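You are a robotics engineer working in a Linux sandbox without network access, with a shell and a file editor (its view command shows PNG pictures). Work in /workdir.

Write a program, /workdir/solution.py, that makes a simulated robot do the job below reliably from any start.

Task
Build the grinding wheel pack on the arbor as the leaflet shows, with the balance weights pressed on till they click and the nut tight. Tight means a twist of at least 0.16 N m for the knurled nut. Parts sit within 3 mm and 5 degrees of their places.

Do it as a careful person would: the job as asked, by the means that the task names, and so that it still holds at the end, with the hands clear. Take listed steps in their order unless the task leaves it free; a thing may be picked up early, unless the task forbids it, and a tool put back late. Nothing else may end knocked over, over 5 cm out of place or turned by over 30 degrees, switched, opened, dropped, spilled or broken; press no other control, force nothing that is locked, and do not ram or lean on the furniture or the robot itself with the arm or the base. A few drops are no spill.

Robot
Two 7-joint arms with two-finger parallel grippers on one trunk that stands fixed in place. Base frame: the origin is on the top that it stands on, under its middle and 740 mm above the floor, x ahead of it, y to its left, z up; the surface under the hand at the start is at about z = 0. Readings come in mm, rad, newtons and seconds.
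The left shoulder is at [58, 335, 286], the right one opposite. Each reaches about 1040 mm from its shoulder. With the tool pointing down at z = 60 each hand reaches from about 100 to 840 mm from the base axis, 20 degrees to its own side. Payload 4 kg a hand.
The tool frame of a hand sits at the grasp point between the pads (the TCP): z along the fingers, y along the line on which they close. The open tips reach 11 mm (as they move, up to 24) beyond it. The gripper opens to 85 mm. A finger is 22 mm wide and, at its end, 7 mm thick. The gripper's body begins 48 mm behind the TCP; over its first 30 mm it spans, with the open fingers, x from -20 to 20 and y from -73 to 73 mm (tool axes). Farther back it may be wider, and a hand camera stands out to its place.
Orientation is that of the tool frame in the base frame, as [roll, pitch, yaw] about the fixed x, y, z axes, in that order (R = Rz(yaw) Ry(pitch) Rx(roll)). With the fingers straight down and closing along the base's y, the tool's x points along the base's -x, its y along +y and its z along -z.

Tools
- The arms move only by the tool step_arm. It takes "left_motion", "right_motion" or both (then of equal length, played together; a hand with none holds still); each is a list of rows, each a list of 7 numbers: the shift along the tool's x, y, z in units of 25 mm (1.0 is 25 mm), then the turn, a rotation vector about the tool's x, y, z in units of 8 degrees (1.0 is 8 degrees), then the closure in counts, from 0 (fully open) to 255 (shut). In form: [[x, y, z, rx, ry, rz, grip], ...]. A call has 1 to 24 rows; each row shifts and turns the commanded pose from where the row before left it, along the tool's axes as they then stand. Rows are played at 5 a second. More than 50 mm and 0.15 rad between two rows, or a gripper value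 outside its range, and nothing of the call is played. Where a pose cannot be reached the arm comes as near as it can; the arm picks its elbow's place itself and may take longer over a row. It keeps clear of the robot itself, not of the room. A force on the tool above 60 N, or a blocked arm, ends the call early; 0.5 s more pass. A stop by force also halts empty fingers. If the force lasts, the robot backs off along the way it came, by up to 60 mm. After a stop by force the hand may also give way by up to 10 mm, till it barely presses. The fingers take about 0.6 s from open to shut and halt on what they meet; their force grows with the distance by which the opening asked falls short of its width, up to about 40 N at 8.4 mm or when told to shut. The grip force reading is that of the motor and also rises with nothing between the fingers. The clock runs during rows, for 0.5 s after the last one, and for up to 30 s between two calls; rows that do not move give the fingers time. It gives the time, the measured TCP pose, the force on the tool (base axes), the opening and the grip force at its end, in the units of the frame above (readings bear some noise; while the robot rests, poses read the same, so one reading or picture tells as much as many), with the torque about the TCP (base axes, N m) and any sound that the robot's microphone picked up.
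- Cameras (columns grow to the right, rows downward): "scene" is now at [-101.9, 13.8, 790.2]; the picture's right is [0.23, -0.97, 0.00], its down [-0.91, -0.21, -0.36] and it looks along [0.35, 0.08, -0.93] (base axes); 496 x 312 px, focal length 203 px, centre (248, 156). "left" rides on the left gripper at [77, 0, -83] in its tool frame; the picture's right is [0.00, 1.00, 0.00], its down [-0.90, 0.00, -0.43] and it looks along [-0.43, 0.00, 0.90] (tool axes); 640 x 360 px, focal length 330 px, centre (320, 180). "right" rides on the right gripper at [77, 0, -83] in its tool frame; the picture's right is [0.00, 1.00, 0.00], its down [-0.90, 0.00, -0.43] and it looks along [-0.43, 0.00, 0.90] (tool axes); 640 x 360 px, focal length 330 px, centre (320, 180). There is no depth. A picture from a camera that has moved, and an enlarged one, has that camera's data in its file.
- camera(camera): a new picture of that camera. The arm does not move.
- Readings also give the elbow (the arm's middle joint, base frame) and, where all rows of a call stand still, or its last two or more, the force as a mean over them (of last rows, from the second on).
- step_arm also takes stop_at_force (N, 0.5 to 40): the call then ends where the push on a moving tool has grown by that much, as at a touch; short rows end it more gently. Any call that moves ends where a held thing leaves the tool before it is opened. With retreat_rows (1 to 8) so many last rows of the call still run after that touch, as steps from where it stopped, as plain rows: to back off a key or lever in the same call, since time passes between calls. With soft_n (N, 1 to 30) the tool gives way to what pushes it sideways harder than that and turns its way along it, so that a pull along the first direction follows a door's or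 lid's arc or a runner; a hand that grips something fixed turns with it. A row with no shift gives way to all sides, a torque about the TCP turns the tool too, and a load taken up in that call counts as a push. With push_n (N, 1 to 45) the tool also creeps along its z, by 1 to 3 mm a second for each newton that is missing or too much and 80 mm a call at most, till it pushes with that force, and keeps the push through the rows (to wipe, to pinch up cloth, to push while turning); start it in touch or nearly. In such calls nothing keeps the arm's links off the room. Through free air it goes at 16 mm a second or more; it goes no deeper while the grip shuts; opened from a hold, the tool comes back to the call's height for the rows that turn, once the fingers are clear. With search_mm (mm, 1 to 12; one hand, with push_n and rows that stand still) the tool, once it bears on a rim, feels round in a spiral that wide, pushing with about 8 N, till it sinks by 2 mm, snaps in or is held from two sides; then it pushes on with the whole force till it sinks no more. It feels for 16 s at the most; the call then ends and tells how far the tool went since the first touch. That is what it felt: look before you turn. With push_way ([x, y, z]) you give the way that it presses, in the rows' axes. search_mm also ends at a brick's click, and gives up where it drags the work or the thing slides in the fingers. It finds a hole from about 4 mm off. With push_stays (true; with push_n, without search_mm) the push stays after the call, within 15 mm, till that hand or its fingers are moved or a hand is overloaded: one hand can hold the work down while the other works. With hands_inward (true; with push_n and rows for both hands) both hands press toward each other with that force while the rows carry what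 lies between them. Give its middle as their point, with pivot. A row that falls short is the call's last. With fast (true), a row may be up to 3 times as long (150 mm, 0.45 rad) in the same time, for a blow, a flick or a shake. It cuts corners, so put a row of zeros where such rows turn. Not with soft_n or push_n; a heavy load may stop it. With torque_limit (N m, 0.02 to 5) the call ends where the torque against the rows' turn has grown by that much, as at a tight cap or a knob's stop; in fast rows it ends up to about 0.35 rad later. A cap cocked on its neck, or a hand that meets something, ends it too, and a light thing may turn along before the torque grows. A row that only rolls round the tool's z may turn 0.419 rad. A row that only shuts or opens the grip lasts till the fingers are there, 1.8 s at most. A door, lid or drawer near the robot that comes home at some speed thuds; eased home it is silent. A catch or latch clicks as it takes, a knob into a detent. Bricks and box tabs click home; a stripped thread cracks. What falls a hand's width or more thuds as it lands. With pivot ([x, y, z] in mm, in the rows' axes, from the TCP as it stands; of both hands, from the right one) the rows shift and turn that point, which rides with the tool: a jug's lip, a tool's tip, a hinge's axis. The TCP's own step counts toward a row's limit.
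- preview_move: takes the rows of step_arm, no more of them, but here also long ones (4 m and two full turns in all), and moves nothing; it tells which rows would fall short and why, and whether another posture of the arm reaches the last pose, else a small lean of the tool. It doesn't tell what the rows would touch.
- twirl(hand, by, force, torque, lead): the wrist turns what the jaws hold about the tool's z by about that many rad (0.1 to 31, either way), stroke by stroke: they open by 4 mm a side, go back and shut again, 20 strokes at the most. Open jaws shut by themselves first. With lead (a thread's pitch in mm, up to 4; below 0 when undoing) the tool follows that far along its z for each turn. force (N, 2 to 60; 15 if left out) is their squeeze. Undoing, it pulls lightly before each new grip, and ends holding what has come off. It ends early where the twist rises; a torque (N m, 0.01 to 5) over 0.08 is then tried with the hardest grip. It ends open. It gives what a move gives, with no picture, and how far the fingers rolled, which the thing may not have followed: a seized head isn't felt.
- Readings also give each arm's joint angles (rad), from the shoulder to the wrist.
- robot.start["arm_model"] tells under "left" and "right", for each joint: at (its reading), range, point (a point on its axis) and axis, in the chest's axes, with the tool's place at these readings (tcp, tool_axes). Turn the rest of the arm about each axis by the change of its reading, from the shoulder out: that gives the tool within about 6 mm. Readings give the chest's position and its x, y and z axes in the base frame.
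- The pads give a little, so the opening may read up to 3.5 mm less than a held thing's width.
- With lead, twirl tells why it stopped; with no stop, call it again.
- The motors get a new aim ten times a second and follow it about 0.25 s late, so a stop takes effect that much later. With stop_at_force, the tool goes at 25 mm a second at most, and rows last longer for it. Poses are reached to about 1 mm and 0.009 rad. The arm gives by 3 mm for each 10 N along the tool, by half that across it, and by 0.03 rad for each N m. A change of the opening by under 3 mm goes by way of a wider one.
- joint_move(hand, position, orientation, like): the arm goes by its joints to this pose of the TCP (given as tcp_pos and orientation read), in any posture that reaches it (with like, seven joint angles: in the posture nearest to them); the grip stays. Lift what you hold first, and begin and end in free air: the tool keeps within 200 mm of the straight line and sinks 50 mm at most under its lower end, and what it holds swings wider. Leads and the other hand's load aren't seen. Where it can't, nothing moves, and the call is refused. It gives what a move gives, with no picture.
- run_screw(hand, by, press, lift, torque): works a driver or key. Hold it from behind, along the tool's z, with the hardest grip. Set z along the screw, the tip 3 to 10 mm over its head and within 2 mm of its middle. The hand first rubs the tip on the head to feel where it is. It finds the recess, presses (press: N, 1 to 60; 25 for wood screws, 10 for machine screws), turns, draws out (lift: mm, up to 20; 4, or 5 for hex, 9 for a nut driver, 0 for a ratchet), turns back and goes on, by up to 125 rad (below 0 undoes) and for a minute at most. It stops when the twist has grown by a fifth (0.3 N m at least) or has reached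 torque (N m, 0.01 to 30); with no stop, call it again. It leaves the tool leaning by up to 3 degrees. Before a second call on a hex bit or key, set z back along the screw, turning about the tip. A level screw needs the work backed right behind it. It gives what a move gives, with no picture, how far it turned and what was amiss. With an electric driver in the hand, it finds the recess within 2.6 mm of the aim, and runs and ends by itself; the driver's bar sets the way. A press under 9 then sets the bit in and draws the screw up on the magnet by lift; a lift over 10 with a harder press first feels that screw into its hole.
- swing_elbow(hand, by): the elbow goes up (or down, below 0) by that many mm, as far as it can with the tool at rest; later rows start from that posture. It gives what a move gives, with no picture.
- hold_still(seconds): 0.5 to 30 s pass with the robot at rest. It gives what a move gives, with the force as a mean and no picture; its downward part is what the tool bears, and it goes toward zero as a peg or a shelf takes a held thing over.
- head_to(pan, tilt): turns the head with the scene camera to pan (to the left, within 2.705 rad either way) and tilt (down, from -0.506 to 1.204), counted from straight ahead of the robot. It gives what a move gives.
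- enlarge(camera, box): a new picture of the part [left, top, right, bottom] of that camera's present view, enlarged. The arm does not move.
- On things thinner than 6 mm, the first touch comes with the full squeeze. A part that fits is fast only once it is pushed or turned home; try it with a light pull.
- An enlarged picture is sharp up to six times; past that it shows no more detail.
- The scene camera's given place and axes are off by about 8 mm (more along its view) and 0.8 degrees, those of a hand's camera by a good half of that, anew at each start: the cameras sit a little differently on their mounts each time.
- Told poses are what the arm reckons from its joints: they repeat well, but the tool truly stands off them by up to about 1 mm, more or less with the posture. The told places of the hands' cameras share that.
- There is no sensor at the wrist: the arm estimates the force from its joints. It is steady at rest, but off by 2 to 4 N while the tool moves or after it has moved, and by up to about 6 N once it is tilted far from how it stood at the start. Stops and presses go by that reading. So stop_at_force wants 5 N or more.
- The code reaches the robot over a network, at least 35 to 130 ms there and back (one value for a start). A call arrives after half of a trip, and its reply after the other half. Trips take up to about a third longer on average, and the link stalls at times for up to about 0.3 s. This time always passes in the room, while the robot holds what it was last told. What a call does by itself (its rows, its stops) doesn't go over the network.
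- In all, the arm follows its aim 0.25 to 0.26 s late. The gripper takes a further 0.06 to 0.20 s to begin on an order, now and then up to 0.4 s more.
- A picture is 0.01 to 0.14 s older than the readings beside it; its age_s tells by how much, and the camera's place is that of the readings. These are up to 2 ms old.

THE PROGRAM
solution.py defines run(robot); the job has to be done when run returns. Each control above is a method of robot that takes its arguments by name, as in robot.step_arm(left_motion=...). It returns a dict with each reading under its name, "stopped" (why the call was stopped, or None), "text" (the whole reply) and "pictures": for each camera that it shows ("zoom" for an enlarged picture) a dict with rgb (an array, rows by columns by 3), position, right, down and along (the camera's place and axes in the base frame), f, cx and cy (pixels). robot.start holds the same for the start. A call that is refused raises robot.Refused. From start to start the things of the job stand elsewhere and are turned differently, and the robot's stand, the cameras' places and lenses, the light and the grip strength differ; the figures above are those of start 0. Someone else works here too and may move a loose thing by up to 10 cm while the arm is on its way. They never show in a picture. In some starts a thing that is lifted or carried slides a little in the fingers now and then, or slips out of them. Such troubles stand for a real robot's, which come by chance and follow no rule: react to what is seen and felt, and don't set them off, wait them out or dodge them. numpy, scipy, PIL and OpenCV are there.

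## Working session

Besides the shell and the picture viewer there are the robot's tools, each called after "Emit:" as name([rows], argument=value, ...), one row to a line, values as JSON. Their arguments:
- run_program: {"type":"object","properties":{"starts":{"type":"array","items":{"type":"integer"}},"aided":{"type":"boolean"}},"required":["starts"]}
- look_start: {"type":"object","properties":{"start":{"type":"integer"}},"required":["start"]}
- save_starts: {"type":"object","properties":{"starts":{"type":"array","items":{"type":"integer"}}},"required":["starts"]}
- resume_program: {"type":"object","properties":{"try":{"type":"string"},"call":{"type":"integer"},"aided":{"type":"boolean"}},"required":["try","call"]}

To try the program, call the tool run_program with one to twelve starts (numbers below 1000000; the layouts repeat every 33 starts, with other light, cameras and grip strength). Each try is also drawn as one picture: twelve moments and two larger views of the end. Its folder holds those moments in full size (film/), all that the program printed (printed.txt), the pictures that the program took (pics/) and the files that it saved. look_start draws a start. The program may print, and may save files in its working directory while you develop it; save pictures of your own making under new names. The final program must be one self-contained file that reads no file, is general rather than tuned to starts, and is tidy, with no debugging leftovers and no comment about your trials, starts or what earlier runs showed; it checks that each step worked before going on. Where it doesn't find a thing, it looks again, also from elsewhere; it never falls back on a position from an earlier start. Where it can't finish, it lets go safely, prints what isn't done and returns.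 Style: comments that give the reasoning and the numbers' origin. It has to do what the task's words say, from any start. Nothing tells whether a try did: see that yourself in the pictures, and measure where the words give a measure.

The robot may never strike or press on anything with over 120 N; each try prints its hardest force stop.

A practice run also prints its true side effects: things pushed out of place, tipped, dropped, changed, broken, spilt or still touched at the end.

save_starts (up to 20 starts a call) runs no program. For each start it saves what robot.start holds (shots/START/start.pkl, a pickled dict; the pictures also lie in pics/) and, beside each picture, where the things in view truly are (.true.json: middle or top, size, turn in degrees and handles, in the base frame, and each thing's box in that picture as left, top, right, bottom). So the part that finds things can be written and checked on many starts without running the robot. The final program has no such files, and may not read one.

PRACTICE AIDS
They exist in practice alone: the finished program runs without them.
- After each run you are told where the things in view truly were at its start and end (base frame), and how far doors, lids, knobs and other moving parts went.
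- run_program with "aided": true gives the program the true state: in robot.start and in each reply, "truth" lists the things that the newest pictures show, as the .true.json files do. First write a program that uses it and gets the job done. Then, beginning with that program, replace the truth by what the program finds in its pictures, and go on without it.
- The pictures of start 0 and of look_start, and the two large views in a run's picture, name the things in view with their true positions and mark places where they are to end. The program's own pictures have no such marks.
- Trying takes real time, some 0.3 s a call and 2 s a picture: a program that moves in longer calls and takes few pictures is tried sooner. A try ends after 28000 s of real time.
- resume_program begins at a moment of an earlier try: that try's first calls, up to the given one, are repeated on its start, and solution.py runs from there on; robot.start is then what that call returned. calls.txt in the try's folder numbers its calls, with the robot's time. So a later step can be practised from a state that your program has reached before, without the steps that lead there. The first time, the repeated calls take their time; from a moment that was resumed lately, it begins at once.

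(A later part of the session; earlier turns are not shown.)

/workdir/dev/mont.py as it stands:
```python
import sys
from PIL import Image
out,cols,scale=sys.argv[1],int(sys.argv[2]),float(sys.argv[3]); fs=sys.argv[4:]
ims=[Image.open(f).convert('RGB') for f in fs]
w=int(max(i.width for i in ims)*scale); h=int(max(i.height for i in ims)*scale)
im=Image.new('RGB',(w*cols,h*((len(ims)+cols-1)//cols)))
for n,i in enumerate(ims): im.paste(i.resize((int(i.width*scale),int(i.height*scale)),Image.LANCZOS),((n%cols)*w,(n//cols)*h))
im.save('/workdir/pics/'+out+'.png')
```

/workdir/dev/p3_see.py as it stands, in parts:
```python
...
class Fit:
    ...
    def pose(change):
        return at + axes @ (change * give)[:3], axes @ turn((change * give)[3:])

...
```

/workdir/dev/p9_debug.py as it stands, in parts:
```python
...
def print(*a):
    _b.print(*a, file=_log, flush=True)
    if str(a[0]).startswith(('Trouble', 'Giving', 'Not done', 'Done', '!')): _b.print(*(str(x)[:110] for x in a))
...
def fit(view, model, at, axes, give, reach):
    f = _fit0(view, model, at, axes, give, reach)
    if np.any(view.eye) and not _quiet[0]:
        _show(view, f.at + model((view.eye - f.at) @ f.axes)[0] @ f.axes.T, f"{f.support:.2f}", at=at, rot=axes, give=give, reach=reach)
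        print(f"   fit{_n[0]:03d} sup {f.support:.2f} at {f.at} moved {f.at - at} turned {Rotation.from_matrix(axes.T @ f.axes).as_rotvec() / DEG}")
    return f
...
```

Emit:
run_program(starts=[28,29,30,31,32,0,1,2,3,4,5,6])

```text
start 28: the program ran to its end; ended at 520 s after 280 calls; force stops 0; side effects: none; picture: runs/030_start28/film.png
truly, at the start (base frame, mm): back flange middle [513.0, -252.0, 5.0], turned -151.0 degrees; abrasive wheel middle [464.0, 32.0, 7.0], turned -3.0 degrees; spacer ring middle [327.0, -173.0, 5.0], turned 18.0 degrees; abrasive wheel middle [224.0, -12.0, 7.0], turned 155.0 degrees; spacer ring middle [929.0, -26.0, 5.0], turned 31.0 degrees; abrasive wheel middle [539.0, -123.0, 7.0], turned -114.0 degrees; balance flange middle [659.0, -110.0, 9.0], turned 22.0 degrees; balance weight middle [637.0, 104.0, 7.0], turned -99.0 degrees; balance weight middle [675.0, 101.0, 7.0], turned 84.0 degrees; balance weight middle [734.0, -32.0, 7.0], turned 148.0 degrees; knurled nut middle [444.0, -65.0, 15.0], turned 46.0 degrees; leaflet middle [464.0, 263.0, 133.0], turned -5.0 degrees
truly, at the end (base frame, mm): abrasive wheel middle [580.0, -20.0, 58.0], turned 25.0 degrees; abrasive wheel middle [580.0, -20.0, 80.0], turned -114.0 degrees; abrasive wheel middle [580.0, -20.0, 102.0], turned -128.0 degrees; balance flange middle [580.0, -19.0, 117.0], turned 2.0 degrees; balance weight middle [581.0, -42.0, 125.0], turned -38.0 degrees; balance weight middle [560.0, -9.0, 125.0], turned 56.0 degrees; balance weight middle [599.0, -7.0, 125.0], turned 104.0 degrees; knurled nut middle [580.0, -20.0, 134.0], turned 9.0 degrees
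Done: the pack is built and its nut is tight.

start 29: the program ran to its end; ended at 542 s after 286 calls; force stops 0; side effects: none; picture: runs/030_start29/film.png
truly, at the start (base frame, mm): back flange middle [396.0, -233.0, 5.0], turned 123.0 degrees; abrasive wheel middle [734.0, -44.0, 7.0], turned -138.0 degrees; spacer ring middle [330.0, 108.0, 5.0], turned -7.0 degrees; abrasive wheel middle [422.0, 97.0, 7.0], turned -65.0 degrees; spacer ring middle [715.0, -224.0, 5.0], turned 71.0 degrees; abrasive wheel middle [279.0, -31.0, 7.0], turned 74.0 degrees; balance flange middle [773.0, 184.0, 9.0], turned -51.0 degrees; balance weight middle [555.0, -193.0, 7.0], turned -137.0 degrees; balance weight middle [646.0, 39.0, 7.0], turned 90.0 degrees; balance weight middle [551.0, 74.0, 7.0], turned 46.0 degrees; knurled nut middle [437.0, -108.0, 15.0], turned 6.0 degrees; leaflet middle [447.0, 276.0, 133.0], turned 2.0 degrees
truly, at the end (base frame, mm): abrasive wheel middle [480.0, -20.0, 58.0], turned 146.0 degrees; abrasive wheel middle [480.0, -20.0, 80.0], turned -110.0 degrees; abrasive wheel middle [480.0, -20.0, 102.0], turned 134.0 degrees; balance flange middle [480.0, -20.0, 117.0], turned -120.0 degrees; balance weight middle [460.0, -9.0, 125.0], turned -123.0 degrees; balance weight middle [499.0, -8.0, 125.0], turned 133.0 degrees; balance weight middle [480.0, -43.0, 125.0], turned 16.0 degrees; knurled nut middle [480.0, -20.0, 134.0], turned -3.0 degrees
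Done: the pack is built and its nut is tight.

start 30: the program ran to its end; ended at 521 s after 279 calls; force stops 0; side effects: none; picture: runs/030_start30/film.png
truly, at the start (base frame, mm): back flange middle [486.0, 66.0, 5.0], turned 50.0 degrees; abrasive wheel middle [743.0, 37.0, 7.0], turned -76.0 degrees; spacer ring middle [397.0, -69.0, 5.0], turned 47.0 degrees; abrasive wheel middle [312.0, 114.0, 7.0], turned -19.0 degrees; spacer ring middle [520.0, -195.0, 5.0], turned 36.0 degrees; abrasive wheel middle [171.0, -12.0, 7.0], turned 108.0 degrees; balance flange middle [739.0, -197.0, 9.0], turned 46.0 degrees; balance weight middle [603.0, 78.0, 7.0], turned 124.0 degrees; balance weight middle [654.0, -128.0, 7.0], turned 72.0 degrees; balance weight middle [662.0, -9.0, 7.0], turned 164.0 degrees; knurled nut middle [434.0, -162.0, 15.0], turned -123.0 degrees; leaflet middle [605.0, 218.0, 133.0], turned -2.0 degrees
truly, at the end (base frame, mm): back flange middle [580.0, -20.0, 47.0], turned 51.0 degrees; abrasive wheel middle [580.0, -20.0, 58.0], turned -46.0 degrees; spacer ring middle [580.0, -20.0, 91.0], turned 107.0 degrees; abrasive wheel middle [580.0, -20.0, 80.0], turned -34.0 degrees; spacer ring middle [580.0, -20.0, 69.0], turned -8.0 degrees; abrasive wheel middle [580.0, -20.0, 102.0], turned 3.0 degrees; balance flange middle [580.0, -20.0, 117.0], turned 120.0 degrees; balance weight middle [580.0, -43.0, 125.0], turned -175.0 degrees; balance weight middle [560.0, -9.0, 125.0], turned -32.0 degrees; balance weight middle [600.0, -8.0, 125.0], turned 90.0 degrees; knurled nut middle [580.0, -20.0, 134.0], turned -87.0 degrees
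Done: the pack is built and its nut is tight.

start 31: the program ran to its end; ended at 575 s after 330 calls; force stops 0; side effects: none; picture: runs/030_start31/film.png
truly, at the start (base frame, mm): back flange middle [250.0, 94.0, 5.0], turned -116.0 degrees; abrasive wheel middle [652.0, 81.0, 7.0], turned 5.0 degrees; spacer ring middle [418.0, 57.0, 5.0], turned 31.0 degrees; abrasive wheel middle [273.0, -37.0, 7.0], turned -18.0 degrees; spacer ring middle [627.0, -1.0, 5.0], turned 23.0 degrees; abrasive wheel middle [105.0, 56.0, 7.0], turned -108.0 degrees; balance flange middle [641.0, -216.0, 9.0], turned 97.0 degrees; balance weight middle [749.0, -98.0, 7.0], turned 36.0 degrees; balance weight middle [459.0, 119.0, 7.0], turned -62.0 degrees; balance weight middle [565.0, -108.0, 7.0], turned -146.0 degrees; knurled nut middle [451.0, -154.0, 15.0], turned 159.0 degrees; leaflet middle [446.0, 297.0, 133.0], turned 10.0 degrees
truly, at the end (base frame, mm): back flange middle [480.0, -20.0, 47.0], turned -180.0 degrees; abrasive wheel middle [480.0, -20.0, 58.0], turned -25.0 degrees; spacer ring middle [480.0, -20.0, 91.0], turned 4.0 degrees; abrasive wheel middle [480.0, -20.0, 80.0], turned -94.0 degrees; spacer ring middle [480.0, -20.0, 69.0], turned -37.0 degrees; abrasive wheel middle [480.0, -20.0, 102.0], turned 154.0 degrees; balance flange middle [480.0, -20.0, 117.0], turned 120.0 degrees; balance weight middle [500.0, -9.0, 125.0], turned 36.0 degrees; balance weight middle [460.0, -9.0, 125.0], turned -138.0 degrees; balance weight middle [480.0, -43.0, 125.0], turned -102.0 degrees; knurled nut middle [480.0, -20.0, 134.0], turned 178.0 degrees
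Trouble: the back flange is not between the fingers.
Trouble: the cream wheel slipped out of the fingers.
Done: the pack is built and its nut is tight.

start 32: the program ran to its end; ended at 776 s after 473 calls; force stops 0; side effects: none; picture: runs/030_start32/film.png
truly, at the start (base frame, mm): back flange middle [351.0, -83.0, 5.0], turned -46.0 degrees; abrasive wheel middle [348.0, -364.0, 7.0], turned 178.0 degrees; spacer ring middle [405.0, -204.0, 5.0], turned 56.0 degrees; abrasive wheel middle [376.0, -2.0, 7.0], turned -95.0 degrees; spacer ring middle [247.0, -334.0, 5.0], turned 123.0 degrees; abrasive wheel middle [94.0, -81.0, 7.0], turned -173.0 degrees; balance flange middle [296.0, -460.0, 9.0], turned -90.0 degrees; balance weight middle [326.0, -552.0, 7.0], turned -117.0 degrees; knurled nut middle [352.0, 149.0, 15.0], turned 17.0 degrees; leaflet middle [567.0, -146.0, 133.0], turned -88.0 degrees
truly, at the end (base frame, mm): abrasive wheel middle [280.0, -230.0, 58.0], turned -156.0 degrees; abrasive wheel middle [280.0, -230.0, 80.0], turned 160.0 degrees; abrasive wheel middle [280.0, -230.0, 102.0], turned -55.0 degrees; balance flange middle [280.0, -230.0, 117.0], turned -90.0 degrees; balance weight middle [291.0, -210.0, 125.0], turned -65.0 degrees; balance weight middle [291.0, -250.0, 125.0], turned 11.0 degrees; knurled nut middle [280.0, -230.0, 134.0], turned -98.0 degrees
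Trouble: the balance flange slipped out of the fingers.
Trouble: the balance weight slipped out of the fingers.
Trouble: the balance weight did not click.
Done: the pack is built and its nut is tight.

start 0: the program ran to its end; ended at 524 s after 294 calls; force stops 0; side effects: none; picture: runs/030_start0/film.png
truly, at the start (base frame, mm): back flange middle [197.0, 364.0, 5.0], turned -98.0 degrees; abrasive wheel middle [227.0, -240.0, 7.0], turned -45.0 degrees; spacer ring middle [300.0, 132.0, 5.0], turned 167.0 degrees; abrasive wheel middle [374.0, -151.0, 7.0], turned 75.0 degrees; spacer ring middle [335.0, -284.0, 5.0], turned -167.0 degrees; abrasive wheel middle [252.0, 37.0, 7.0], turned 21.0 degrees; balance flange middle [126.0, -67.0, 9.0], turned 22.0 degrees; balance weight middle [379.0, -24.0, 7.0], turned 85.0 degrees; knurled nut middle [334.0, 207.0, 15.0], turned -123.0 degrees; leaflet middle [579.0, -46.0, 133.0], turned -87.0 degrees
truly, at the end (base frame, mm): abrasive wheel middle [280.0, -80.0, 58.0], turned -60.0 degrees; abrasive wheel middle [280.0, -80.0, 80.0], turned 15.0 degrees; abrasive wheel middle [280.0, -80.0, 102.0], turned 51.0 degrees; balance flange middle [280.0, -80.0, 117.0], turned 29.0 degrees; balance weight middle [257.0, -80.0, 125.0], turned 40.0 degrees; balance weight middle [291.0, -100.0, 125.0], turned -46.0 degrees; balance weight middle [292.0, -61.0, 125.0], turned -146.0 degrees; knurled nut middle [280.0, -80.0, 134.0], turned -147.0 degrees
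Done: the pack is built and its nut is tight.

start 1: the program ran to its end; ended at 711 s after 429 calls; force stops 0; side effects: none; picture: runs/030_start1/film.png
truly, at the start (base frame, mm): back flange middle [738.0, 24.0, 5.0], turned -150.0 degrees; abrasive wheel middle [512.0, -49.0, 7.0], turned -48.0 degrees; spacer ring middle [542.0, 107.0, 5.0], turned 17.0 degrees; abrasive wheel middle [836.0, -62.0, 7.0], turned 23.0 degrees; spacer ring middle [409.0, -100.0, 5.0], turned 103.0 degrees; abrasive wheel middle [726.0, -70.0, 7.0], turned 146.0 degrees; balance flange middle [334.0, -154.0, 9.0], turned -70.0 degrees; balance weight middle [485.0, 41.0, 7.0], turned 156.0 degrees; balance weight middle [346.0, -77.0, 7.0], turned 94.0 degrees; balance weight middle [510.0, -124.0, 7.0], turned -101.0 degrees; knurled nut middle [731.0, 113.0, 15.0], turned -15.0 degrees; leaflet middle [651.0, -280.0, 133.0], turned -177.0 degrees
truly, at the end (base frame, mm): back flange middle [620.0, 20.0, 47.0], turned 165.0 degrees; abrasive wheel middle [620.0, 20.0, 58.0], turned -79.0 degrees; abrasive wheel middle [620.0, 20.0, 80.0], turned 38.0 degrees; abrasive wheel middle [620.0, 20.0, 102.0], turned 160.0 degrees; balance flange middle [620.0, 20.0, 117.0], turned 60.0 degrees; balance weight middle [600.0, 8.0, 125.0], turned 141.0 degrees; balance weight middle [640.0, 9.0, 125.0], turned 124.0 degrees; balance weight middle [620.0, 43.0, 125.0], turned -33.0 degrees; knurled nut middle [620.0, 20.0, 134.0], turned -50.0 degrees
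Trouble: the spacer ring slipped out of the fingers.
Trouble: the balance weight slipped out of the fingers.
Done: the pack is built and its nut is tight.

start 2: the program ran to its end; ended at 535 s after 290 calls; force stops 0; side effects: none; picture: runs/030_start2/film.png
truly, at the start (base frame, mm): back flange middle [360.0, -63.0, 5.0], turned 118.0 degrees; abrasive wheel middle [464.0, -198.0, 7.0], turned -56.0 degrees; spacer ring middle [326.0, 9.0, 5.0], turned -97.0 degrees; abrasive wheel middle [200.0, -191.0, 7.0], turned -128.0 degrees; spacer ring middle [475.0, 109.0, 5.0], turned 104.0 degrees; abrasive wheel middle [244.0, -60.0, 7.0], turned 36.0 degrees; balance flange middle [801.0, -123.0, 9.0], turned -57.0 degrees; balance weight middle [399.0, 101.0, 7.0], turned 157.0 degrees; balance weight middle [577.0, 35.0, 7.0], turned 68.0 degrees; balance weight middle [669.0, 131.0, 7.0], turned 87.0 degrees; knurled nut middle [292.0, -200.0, 15.0], turned -152.0 degrees; leaflet middle [485.0, 280.0, 133.0], turned -3.0 degrees
truly, at the end (base frame, mm): abrasive wheel middle [480.0, -20.0, 58.0], turned -40.0 degrees; abrasive wheel middle [480.0, -20.0, 80.0], turned -53.0 degrees; abrasive wheel middle [480.0, -20.0, 102.0], turned 95.0 degrees; balance flange middle [480.0, -19.0, 117.0], turned -121.0 degrees; balance weight middle [500.0, -9.0, 125.0], turned 140.0 degrees; balance weight middle [479.0, -42.0, 125.0], turned -142.0 degrees; balance weight middle [460.0, -7.0, 125.0], turned 26.0 degrees; knurled nut middle [480.0, -20.0, 134.0], turned 168.0 degrees
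Done: the pack is built and its nut is tight.

start 3: the program ran to its end; ended at 572 s after 292 calls; force stops 0; side effects: none; picture: runs/030_start3/film.png
truly, at the start (base frame, mm): back flange middle [604.0, -166.0, 5.0], turned 14.0 degrees; abrasive wheel middle [570.0, 92.0, 7.0], turned -65.0 degrees; spacer ring middle [433.0, -202.0, 5.0], turned -34.0 degrees; abrasive wheel middle [111.0, 35.0, 7.0], turned -47.0 degrees; spacer ring middle [613.0, -248.0, 5.0], turned 174.0 degrees; abrasive wheel middle [373.0, 86.0, 7.0], turned -114.0 degrees; balance flange middle [681.0, 6.0, 9.0], turned 116.0 degrees; balance weight middle [370.0, -62.0, 7.0], turned 170.0 degrees; balance weight middle [309.0, -128.0, 7.0], turned -116.0 degrees; balance weight middle [635.0, 102.0, 7.0], turned 120.0 degrees; knurled nut middle [265.0, -17.0, 15.0], turned -103.0 degrees; leaflet middle [536.0, 262.0, 133.0], turned -4.0 degrees
truly, at the end (base frame, mm): abrasive wheel middle [480.0, -20.0, 58.0], turned -96.0 degrees; abrasive wheel middle [480.0, -20.0, 80.0], turned 58.0 degrees; abrasive wheel middle [480.0, -20.0, 102.0], turned 141.0 degrees; balance flange middle [480.0, -20.0, 117.0], turned 121.0 degrees; balance weight middle [480.0, -43.0, 125.0], turned 95.0 degrees; balance weight middle [500.0, -8.0, 125.0], turned -56.0 degrees; balance weight middle [460.0, -9.0, 125.0], turned 60.0 degrees; knurled nut middle [480.0, -20.0, 134.0], turned -97.0 degrees
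Done: the pack is built and its nut is tight.

start 4: the program ran to its end; ended at 537 s after 305 calls; force stops 0; side effects: none; picture: runs/030_start4/film.png
truly, at the start (base frame, mm): back flange middle [212.0, 35.0, 5.0], turned -122.0 degrees; abrasive wheel middle [131.0, -163.0, 7.0], turned -123.0 degrees; spacer ring middle [238.0, 139.0, 5.0], turned -67.0 degrees; abrasive wheel middle [269.0, 302.0, 7.0], turned -113.0 degrees; spacer ring middle [356.0, -182.0, 5.0], turned -84.0 degrees; abrasive wheel middle [382.0, -65.0, 7.0], turned 172.0 degrees; balance flange middle [258.0, -321.0, 9.0], turned 30.0 degrees; balance weight middle [296.0, 63.0, 7.0], turned -120.0 degrees; balance weight middle [380.0, -131.0, 7.0], turned 154.0 degrees; knurled nut middle [165.0, 250.0, 15.0], turned -74.0 degrees; leaflet middle [539.0, -39.0, 133.0], turned -93.0 degrees
truly, at the end (base frame, mm): abrasive wheel middle [280.0, -80.0, 58.0], turned -108.0 degrees; abrasive wheel middle [280.0, -80.0, 80.0], turned -96.0 degrees; abrasive wheel middle [280.0, -80.0, 102.0], turned 157.0 degrees; balance flange middle [280.0, -80.0, 117.0], turned 31.0 degrees; balance weight middle [291.0, -60.0, 125.0], turned -119.0 degrees; balance weight middle [257.0, -80.0, 125.0], turned 126.0 degrees; balance weight middle [292.0, -99.0, 125.0], turned -161.0 degrees; knurled nut middle [280.0, -80.0, 134.0], turned -68.0 degrees
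Done: the pack is built and its nut is tight.

start 5: the program ran to its end; ended at 547 s after 288 calls; force stops 0; side effects: none; picture: runs/030_start5/film.png
truly, at the start (base frame, mm): back flange middle [357.0, -186.0, 5.0], turned -162.0 degrees; abrasive wheel middle [398.0, -361.0, 7.0], turned -169.0 degrees; spacer ring middle [249.0, -138.0, 5.0], turned -131.0 degrees; abrasive wheel middle [277.0, 104.0, 7.0], turned 68.0 degrees; spacer ring middle [164.0, -374.0, 5.0], turned 60.0 degrees; abrasive wheel middle [251.0, -10.0, 7.0], turned 81.0 degrees; balance flange middle [392.0, -524.0, 9.0], turned -8.0 degrees; knurled nut middle [387.0, -15.0, 15.0], turned -118.0 degrees; leaflet middle [572.0, -251.0, 133.0], turned -87.0 degrees
truly, at the end (base frame, mm): abrasive wheel middle [280.0, -280.0, 58.0], turned 176.0 degrees; abrasive wheel middle [280.0, -280.0, 80.0], turned 128.0 degrees; abrasive wheel middle [280.0, -280.0, 102.0], turned 140.0 degrees; balance flange middle [280.0, -280.0, 117.0], turned -90.0 degrees; balance weight middle [291.0, -261.0, 125.0], turned -13.0 degrees; balance weight middle [291.0, -300.0, 125.0], turned 8.0 degrees; balance weight middle [257.0, -280.0, 125.0], turned -165.0 degrees; knurled nut middle [280.0, -280.0, 134.0], turned -111.0 degrees
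Done: the pack is built and its nut is tight.

start 6: the program ran to its end; ended at 539 s after 292 calls; force stops 0; side effects: none; picture: runs/030_start6/film.png
truly, at the start (base frame, mm): back flange middle [273.0, -64.0, 5.0], turned -171.0 degrees; abrasive wheel middle [371.0, -81.0, 7.0], turned 107.0 degrees; spacer ring middle [260.0, 10.0, 5.0], turned 134.0 degrees; abrasive wheel middle [393.0, 93.0, 7.0], turned 72.0 degrees; spacer ring middle [594.0, 48.0, 5.0], turned 84.0 degrees; abrasive wheel middle [136.0, -2.0, 7.0], turned 84.0 degrees; balance flange middle [582.0, -134.0, 9.0], turned 173.0 degrees; balance weight middle [663.0, -79.0, 7.0], turned -124.0 degrees; balance weight middle [503.0, -115.0, 7.0], turned 6.0 degrees; balance weight middle [721.0, 94.0, 7.0], turned -95.0 degrees; knurled nut middle [280.0, 92.0, 15.0], turned -72.0 degrees; leaflet middle [424.0, 273.0, 133.0], turned 9.0 degrees
truly, at the end (base frame, mm): abrasive wheel middle [480.0, -20.0, 58.0], turned 106.0 degrees; abrasive wheel middle [480.0, -20.0, 80.0], turned 26.0 degrees; abrasive wheel middle [480.0, -20.0, 102.0], turned -96.0 degrees; balance flange middle [480.0, -20.0, 117.0], turned 121.0 degrees; balance weight middle [460.0, -9.0, 125.0], turned -124.0 degrees; balance weight middle [480.0, -43.0, 125.0], turned -99.0 degrees; balance weight middle [500.0, -8.0, 125.0], turned -65.0 degrees; knurled nut middle [480.0, -20.0, 134.0], turned -24.0 degrees
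Done: the pack is built and its nut is tight.
```

View /workdir/runs/030_start32/film.png

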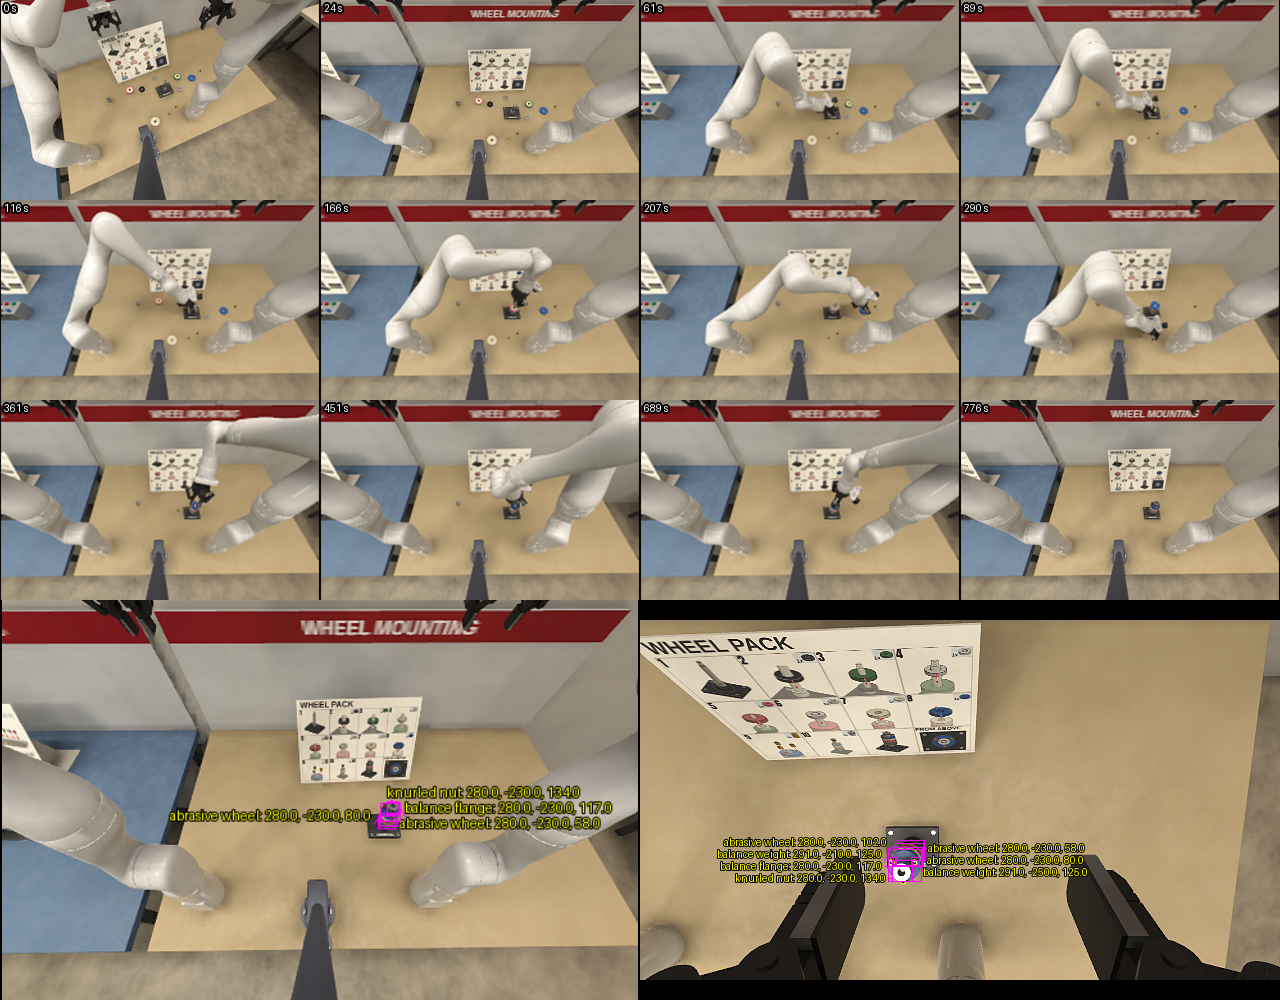

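```bash
cd /workdir && grep -n "Next\|Trouble\|snap\|plan \|pose\|scan" runs/030_start32/log.txt | sed -n '30,200p' | cut -c1-230
```

```text
152:   pose052 sup 0.82 n 209 cream wheel mid [ 93.72 -82.57   6.5 ] floor 0.0 lean 0 head 0 spin 0 from [ 93.81 -82.65   6.5 ] reach 4
153:   plan left cream wheel mid [ 93.72 -82.57   6.5 ] floor 0.0 lean 0 head 0 spin 0 tilt 35 cost 1.6 phi 165 rest None gap 58.3 14.0 ready
169:Next: put on the balance flange.
170:   plan left balance flange mid [ 295.71 -455.56    5.  ] floor 0.0 lean 0 head 0 spin 0 tilt 35 cost 4.6 phi 285 rest None gap 58.1 14.0 
173:   pose059 sup 0.98 n 132 balance flange mid [ 296.28 -459.48    5.  ] floor 0.0 lean 0 head 0 spin 60 from [ 295.71 -455.56    5.  ] reach 16
174:   pose060 sup 0.99 n 132 balance flange mid [ 296.25 -459.54    5.  ] floor 0.0 lean 0 head 0 spin 60 from [ 296.28 -459.48    5.  ] reach 4
175:   plan left balance flange mid [ 296.25 -459.54    5.  ] floor 0.0 lean 0 head 0 spin 60 tilt 35 cost -0.9 phi 285 rest None gap 58.1 14.0 ready
181:Trouble: the balance flange slipped out of the fingers.
185:   scan left [ 281.47 -229.36    0.  ] [('knurled n', 347, 144, 12), ('balance w', 135, -249, 12), ('balance w', 107, -189, 10), ('balance w', 328, -551, 11), ('balance f', 293, -461, 12)]
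186:   plan left balance flange mid [ 293. -461.    5.] floor 0.0 lean 0 head 0 spin 0 tilt 35 cost 4.6 phi 285 rest None gap 58.1 14.0 
189:   pose062 sup 0.97 n 129 balance flange mid [ 291.8  -459.34    5.  ] floor 0.0 lean 0 head 0 spin 60 from [ 293. -461.    5.] reach 16
190:   pose063 sup 0.99 n 128 balance flange mid [ 291.77 -459.36    5.  ] floor 0.0 lean 0 head 0 spin 60 from [ 291.8  -459.34    5.  ] reach 4
191:   plan left balance flange mid [ 291.77 -459.36    5.  ] floor 0.0 lean 0 head 0 spin 60 tilt 35 cost -0.9 phi 285 rest None gap 58.1 14.0 ready
208:Next: press on a balance weight.
209:   plan left balance weight mid [ 107.1  -189.27    7.  ] floor 0.0 lean 0 head 0 spin 0 tilt 25 cost 7.1 phi 240 rest None gap 12.0 14.0 
213:   pose070 sup 0.99 n 33 balance weight mid [ 108.01 -186.71    7.  ] floor 0.0 lean 0 head 0 spin -0 from [ 107.1  -189.27    7.  ] reach 18
214:   pose071 sup 0.97 n 33 balance weight mid [ 108.   -186.71    7.  ] floor 0.0 lean 0 head 0 spin -0 from [ 108.01 -186.71    7.  ] reach 4
215:   plan left balance weight mid [ 108.   -186.71    7.  ] floor 0.0 lean 0 head 0 spin -0 tilt 25 cost 1.7 phi 240 rest None gap 12.0 14.0 ready
223:Trouble: the balance weight slipped out of the fingers.
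227:   pose074 sup 0.60 n 29 balance weight mid [ 240.98 -220.08   18.61] floor 12.0 lean 85 head -0 spin -0 from [ 253.98 -193.58   19.  ] reach 27
229:   pose075 sup 0.50 n 32 balance weight mid [ 243.   -278.04   18.12] floor 12.0 lean 89 head -1 spin -180 from [ 253.94 -263.98   19.  ] reach 27
231:   pose076 sup 0.54 n 27 balance weight mid [ 295.43 -183.84   18.83] floor 12.0 lean 83 head -70 spin -180 from [ 308.38 -193.61   19.  ] reach 27
233:   pose077 sup 0.63 n 28 balance weight mid [ 319.84 -248.85   18.02] floor 12.0 lean 90 head 65 spin 180 from [ 308.34 -264.01   19.  ] reach 27
235:   pose078 sup 0.66 n 44 balance weight mid [ 280.34 -230.65  124.1 ] floor 118.0 lean 89 head -22 spin -180 from [ 281.16 -228.8   125.  ] reach 27
237:   scan left [ 281.16 -228.8    -0.  ] [('knurled n', 347, 144, 12), ('balance w', 327, -552, 11), ('balance w', 136, -248, 7)]
238:   plan left balance weight mid [ 136.41 -248.25    7.  ] floor 0.0 lean 0 head 0 spin 0 tilt 35 cost 7.3 phi 270 rest None gap 12.0 14.0 
242:   pose079 sup 1.00 n 33 balance weight mid [ 136.17 -247.93    7.  ] floor 0.0 lean 0 head 0 spin 0 from [ 136.41 -248.25    7.  ] reach 18
243:   pose080 sup 0.96 n 33 balance weight mid [ 136.24 -247.92    7.  ] floor 0.0 lean 0 head 0 spin 0 from [ 136.17 -247.93    7.  ] reach 4
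244:   plan left balance weight mid [ 136.24 -247.92    7.  ] floor 0.0 lean 0 head 0 spin 0 tilt 35 cost 2.3 phi 270 rest None gap 12.0 14.0 ready
257:  #263 307.2 step_arm l {'stop_at_force': 7} [295.9, -204.4, 146.5] F[-1.8, 1.0, 1.4] T0.4 gap 12.1/19.5 {'stopped': 'row 22 (left hand): force', 'heard': 'snap'} 
260:Next: press on a balance weight.
261:   plan right balance weight mid [ 327.15 -551.79    7.  ] floor 0.0 lean 0 head 0 spin 0 tilt 35 cost 9.0 phi 255 rest None gap 12.0 14.0 
269:   pose086 sup 0.93 n 40 balance weight mid [ 326.34 -551.4     7.  ] floor 0.0 lean 0 head 0 spin 0 from [ 327.15 -551.79    7.  ] reach 18
270:   pose087 sup 0.91 n 36 balance weight mid [ 326.35 -551.5     7.  ] floor 0.0 lean 0 head 0 spin 0 from [ 326.34 -551.4     7.  ] reach 4
271:   plan right balance weight mid [ 326.35 -551.5     7.  ] floor 0.0 lean 0 head 0 spin 0 tilt 35 cost 2.4 phi 255 rest None gap 12.0 14.0 ready
285:  #289 353.4 step_arm r {'stop_at_force': 7} [263.5, -232.1, 145.6] F[1.2, -1.3, 2.3] T0.04 gap 12.1/18.5 {'stopped': 'row 23 (right hand): force', 'heard': 'snap'} 
288:Next: press on a balance weight.
290:   pose093 sup 0.57 n 33 balance weight mid [ 266.77 -227.33   18.42] floor 12.0 lean 86 head -22 spin -180 from [ 252.92 -195.56   19.  ] reach 27
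292:   pose094 sup 0.62 n 34 balance weight mid [ 240.96 -276.78   18.18] floor 12.0 lean 89 head 179 spin 0 from [ 252.89 -265.96   19.  ] reach 27
294:   pose095 sup 0.54 n 28 balance weight mid [ 315.6  -182.67   18.08] floor 12.0 lean 89 head -86 spin -180 from [ 307.32 -195.59   19.  ] reach 27
296:   pose096 sup 0.46 n 43 balance weight mid [ 319.62 -248.32   18.05] floor 12.0 lean 90 head 160 spin 180 from [ 307.29 -265.99   19.  ] reach 27
298:   pose097 sup 0.90 n 49 balance weight mid [ 291.93 -210.72  125.  ] floor 118.0 lean 0 head 0 spin 0 from [ 280.11 -230.77  125.  ] reach 27
299:   pose098 sup 0.89 n 49 balance weight mid [ 291.9  -210.75  125.  ] floor 118.0 lean 0 head 0 spin 0 from [ 291.93 -210.72  125.  ] reach 4
300:   scan right [ 280.11 -230.77    0.  ] [('knurled n', 347, 144, 12)]
305:   pose099 sup 0.55 n 37 balance weight mid [ 301.09 -136.68    6.25] floor 0.0 lean 88 head 39 spin -180 from [ 301.25 -136.46    7.  ] reach 10
306:   pose100 sup 0.56 n 37 balance weight mid [ 301.08 -136.98    6.25] floor -0.0 lean 88 head 24 spin -0 from [ 301.09 -136.68    6.25] reach 4
307:   scan right [ 280.11 -230.77    0.  ] [('knurled n', 347, 144, 12), ('balance w', 301, -137, 2)]
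308:   plan right balance weight mid [ 301.08 -136.98    6.25] floor -0.0 lean 88 head 24 spin -0 tilt 55 cost 3.1 phi 0 rest 0.0 gap 12.0 14.0 
312:   pose101 sup 0.96 n 44 balance weight mid [ 300.15 -137.81    6.08] floor -0.0 lean 89 head -151 spin -180 from [ 301.08 -136.98    6.25] reach 18
313:   pose102 sup 0.97 n 44 balance weight mid [ 300.14 -137.83    6.06] floor -0.0 lean 90 head -151 spin -180 from [ 300.15 -137.81    6.08] reach 4
314:   plan right balance weight mid [ 300.14 -137.83    6.06] floor -0.0 lean 90 head -151 spin -180 tilt -125 cost -2.2 phi 180 rest 180 gap 12.0 14.0 ready
330:   plan right balance weight mid [ 313.78 -105.19    7.  ] floor 0.0 lean 0 head 0 spin -60 tilt 45 cost 3.8 phi 300 rest None gap 12.0 14.0 ready
333:   pose105 sup 0.99 n 45 balance weight mid [ 314.54 -104.16    7.  ] floor 0.0 lean 0 head 0 spin -60 from [ 313.78 -105.19    7.  ] reach 18
334:   pose106 sup 0.99 n 44 balance weight mid [ 314.55 -104.16    7.  ] floor 0.0 lean 0 head 0 spin -60 from [ 314.54 -104.16    7.  ] reach 4
335:   plan right balance weight mid [ 314.55 -104.16    7.  ] floor 0.0 lean 0 head 0 spin -60 tilt 35 cost 2.8 phi 300 rest None gap 12.0 14.0 ready
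356:Trouble: the balance weight did not click.
359:   plan right balance weight* mid [ 291.04 -249.68  125.  ] floor 118.0 lean 180 head 0 spin 0 tilt 145 cost 4.1 phi 45 rest 90 gap 12.0 14.0 
363:   pose113 sup 0.94 n 42 balance weight* mid [ 289.78 -249.35  125.  ] floor 118.0 lean 180 head 0 spin -0 from [ 291.04 -249.68  125.  ] reach 18
364:   pose114 sup 0.96 n 42 balance weight* mid [ 289.78 -249.34  125.  ] floor 118.0 lean 180 head 0 spin -0 from [ 289.78 -249.35  125.  ] reach 4
365:   plan right balance weight* mid [ 289.78 -249.34  125.  ] floor 118.0 lean 180 head 0 spin -0 tilt 145 cost -1.2 phi 45 rest 90 gap 12.0 14.0 ready
381:   plan right balance weight* mid [ 344.18 -342.28    6.  ] floor 0.0 lean 90 head 60 spin -45 tilt 55 cost 4.5 phi 0 rest 0.0 gap 12.0 14.0 
386:   pose117 sup 0.91 n 45 balance weight* mid [ 342.34 -345.17    6.1 ] floor -0.0 lean 91 head 60 spin -45 from [ 344.18 -342.28    6.  ] reach 18
387:   pose118 sup 0.93 n 45 balance weight* mid [ 342.35 -345.11    6.12] floor -0.0 lean 91 head 60 spin -45 from [ 342.34 -345.17    6.1 ] reach 4
388:   plan right balance weight* mid [ 342.35 -345.11    6.12] floor -0.0 lean 91 head 60 spin -45 tilt 55 cost -1.1 phi 0 rest 0.0 gap 12.0 14.0 ready
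402:   plan right balance weight* mid [ 344.89 -342.95    7.  ] floor 0.0 lean 0 head 0 spin 30 tilt 45 cost 3.5 phi 75 rest None gap 12.0 14.0 ready
405:   pose121 sup 0.99 n 44 balance weight* mid [ 344.95 -342.88    7.  ] floor 0.0 lean 0 head 0 spin 30 from [ 344.89 -342.95    7.  ] reach 18
406:   pose122 sup 0.96 n 44 balance weight* mid [ 344.96 -342.9     7.  ] floor 0.0 lean 0 head 0 spin 30 from [ 344.95 -342.88    7.  ] reach 4
407:   plan right balance weight* mid [ 344.96 -342.9     7.  ] floor 0.0 lean 0 head 0 spin 30 tilt 35 cost 2.8 phi 75 rest None gap 12.0 14.0 ready
427:  #436 537.0 step_arm r {'stop_at_force': 10} [294.2, -256.0, 145.9] F[1.6, -2.9, 3.0] T0.17 gap 12.1/21.3 {'stopped': 'row 10 (right hand): force', 'heard': 'snap'} 
430:Next: put on the knurled nut.
431:   plan right knurled nut mid [346.98 144.36  15.  ] floor 0.0 lean 0 head 0 spin 0 tilt 0 cost 8.4 phi 60 rest None gap 32.0 14.0 
436:   pose131 sup 0.88 n 117 knurled nut mid [352.22 148.7   15.  ] floor 0.0 lean 0 head 0 spin 0 from [346.98 144.36  15.  ] reach 34
437:   pose132 sup 0.77 n 118 knurled nut mid [352.3  148.61  15.  ] floor 0.0 lean 0 head 0 spin 0 from [352.22 148.7   15.  ] reach 4
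438:   plan right knurled nut mid [352.3  148.61  15.  ] floor 0.0 lean 0 head 0 spin 0 tilt 0 cost 2.7 phi 60 rest None gap 32.0 14.0 ready
451:Next: tighten the knurled nut.
```

```bash
cd /workdir && for s in 22 26; do echo == $s; grep -n "Trouble\|Giving\|pose\|scan\|colour" runs/029_start$s/log.txt | awk '/slipped/{f=1} f' | cut -c1-200 | head -60; done
```

```text
== 22
== 26
343:Trouble: the balance weight slipped out of the fingers.
347:   scan left [480.32 -20.1    0.  ] [('balance w', 531, 55, 3.0), ('balance w', 513, 65, 3.0), ('balance w', 371, 4, 3.0), ('balance w', 527, 66, 3.0), ('knurled n', 411, -140, 3.0)]
352:   pose100 sup 0.20 n 27 balance weight mid [368.17  27.78   6.31] floor 0.0 lean 87 head 140 spin -0 from [370.91   3.84   7.  ] reach 18
353:Giving up: no hand can get at the balance weight.
```

```bash
cd /workdir && cat > dev/sup.py <<'E'
import re,glob,sys,collections
# the least supports per context
d=collections.defaultdict(list)
for lg in sorted(glob.glob(sys.argv[1]+'/log.txt')):
    step='survey';k=0
    for l in open(lg):
        if l.startswith('Next'): step=l[6:-2]
        m=re.match(r'\s+fit(\d+) sup ([\d.]+) at \[(.*?)\]',l)
        if m:
            z=float(m[3].split()[2])
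            ctx='pack' if abs(z)<2.5 and step!='x' and m else 'load'
            d[(step,'pack/table' if z<20 else 'high')].append((float(m[2]),lg[5:-8]+'/'+m[1]))
        m=re.match(r'\s+pose(\d+) sup ([\d.]+)',l)
        if m: d[(step,'pose')].append((float(m[2]),lg[5:-8]+'/'+m[1]))
for k,v in d.items():
    v.sort(); print(k,len(v),'med %.2f'%v[len(v)//2][0],' '.join(f'{a:.2f}:{b[4:]}' for a,b in v[:4]))
E
python3 dev/sup.py 'runs/030*'
```

```text
('survey', 'pack/table') 48 med 0.80 0.68:start0/003 0.69:start2/003 0.70:start0/004 0.71:start1/002
('put on the back flange', 'pose') 29 med 0.98 0.10:start31/008 0.93:start29/006 0.94:start28/006 0.95:start3/006
('put on the back flange', 'pack/table') 37 med 0.89 0.18:start31/007 0.56:start30/010 0.66:start4/010 0.72:start5/010
('put on the back flange', 'high') 57 med 0.95 0.76:start29/013 0.82:start3/015 0.85:start30/008 0.86:start29/008
('put on the green wheel', 'pose') 24 med 0.97 0.92:start28/014 0.93:start29/014 0.93:start3/016 0.94:start28/015
('put on the green wheel', 'pack/table') 24 med 0.95 0.72:start29/019 0.74:start30/020 0.80:start0/019 0.81:start3/021
('put on the green wheel', 'high') 62 med 0.95 0.80:start29/021 0.82:start28/022 0.86:start3/025 0.86:start30/023
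('put on the spacer ring', 'pose') 50 med 0.88 0.66:start3/026 0.69:start29/023 0.69:start3/042 0.70:start28/023
('put on the spacer ring', 'pack/table') 49 med 0.86 0.64:start29/024 0.65:start28/025 0.69:start30/026 0.72:start28/041
('put on the spacer ring', 'high') 113 med 0.95 0.72:start28/045 0.73:start28/029 0.74:start28/027 0.74:start28/046
('put on the pink wheel', 'pose') 24 med 0.90 0.84:start28/032 0.84:start5/030 0.85:start29/032 0.85:start30/033
('put on the pink wheel', 'pack/table') 24 med 0.88 0.69:start29/036 0.73:start28/036 0.75:start3/039 0.79:start1/038
('put on the pink wheel', 'high') 51 med 0.93 0.75:start1/040 0.77:start28/038 0.77:start3/041 0.77:start4/043
('put on the cream wheel', 'pose') 26 med 0.84 0.53:start29/049 0.60:start1/053 0.65:start29/048 0.67:start1/054
('put on the cream wheel', 'pack/table') 25 med 0.78 0.59:start3/056 0.63:start29/053 0.65:start1/055 0.66:start30/053
('put on the cream wheel', 'high') 53 med 0.85 0.31:start28/053 0.48:start29/057 0.53:start3/059 0.57:start28/057
('put on the balance flange', 'pose') 26 med 0.96 0.86:start29/058 0.87:start1/061 0.90:start5/056 0.91:start28/058
('put on the balance flange', 'pack/table') 25 med 0.86 0.53:start29/063 0.64:start28/063 0.64:start30/061 0.74:start2/062
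('put on the balance flange', 'high') 57 med 0.90 0.79:start28/065 0.81:start3/064 0.83:start3/063 0.84:start28/064
('press on a balance weight', 'pose') 121 med 0.93 0.00:start1/086 0.00:start1/099 0.30:start1/101 0.31:start1/084
('press on a balance weight', 'pack/table') 79 med 0.81 0.44:start1/092 0.51:start30/083 0.52:start29/086 0.53:start1/120
('press on a balance weight', 'high') 128 med 0.86 0.46:start3/073 0.53:start29/085 0.54:start2/077 0.54:start28/086
('put on the knurled nut', 'pose') 26 med 0.78 0.53:start3/091 0.61:start30/086 0.64:start1/123 0.64:start29/089
('put on the knurled nut', 'pack/table') 25 med 0.74 0.43:start3/092 0.53:start30/087 0.61:start29/090 0.62:start1/124
('put on the knurled nut', 'high') 43 med 0.82 0.67:start28/090 0.68:start1/125 0.70:start30/088 0.71:start2/091
('tighten the knurled nut', 'high') 48 med 0.82 0.54:start2/097 0.64:start2/098 0.67:start1/135 0.73:start28/094
```

```bash
cd /workdir && python3 dev/mont.py m 3 0.66 runs/030_start28/fit053.jpg runs/030_start3/fit073.jpg runs/030_start3/fit092.jpg runs/030_start1/fit092.jpg runs/030_start30/fit083.jpg runs/030_start2/fit097.jpg runs/030_start30/fit010.jpg runs/030_start29/fit063.jpg runs/030_start3/fit091.jpg
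```

```text
(no output)
```

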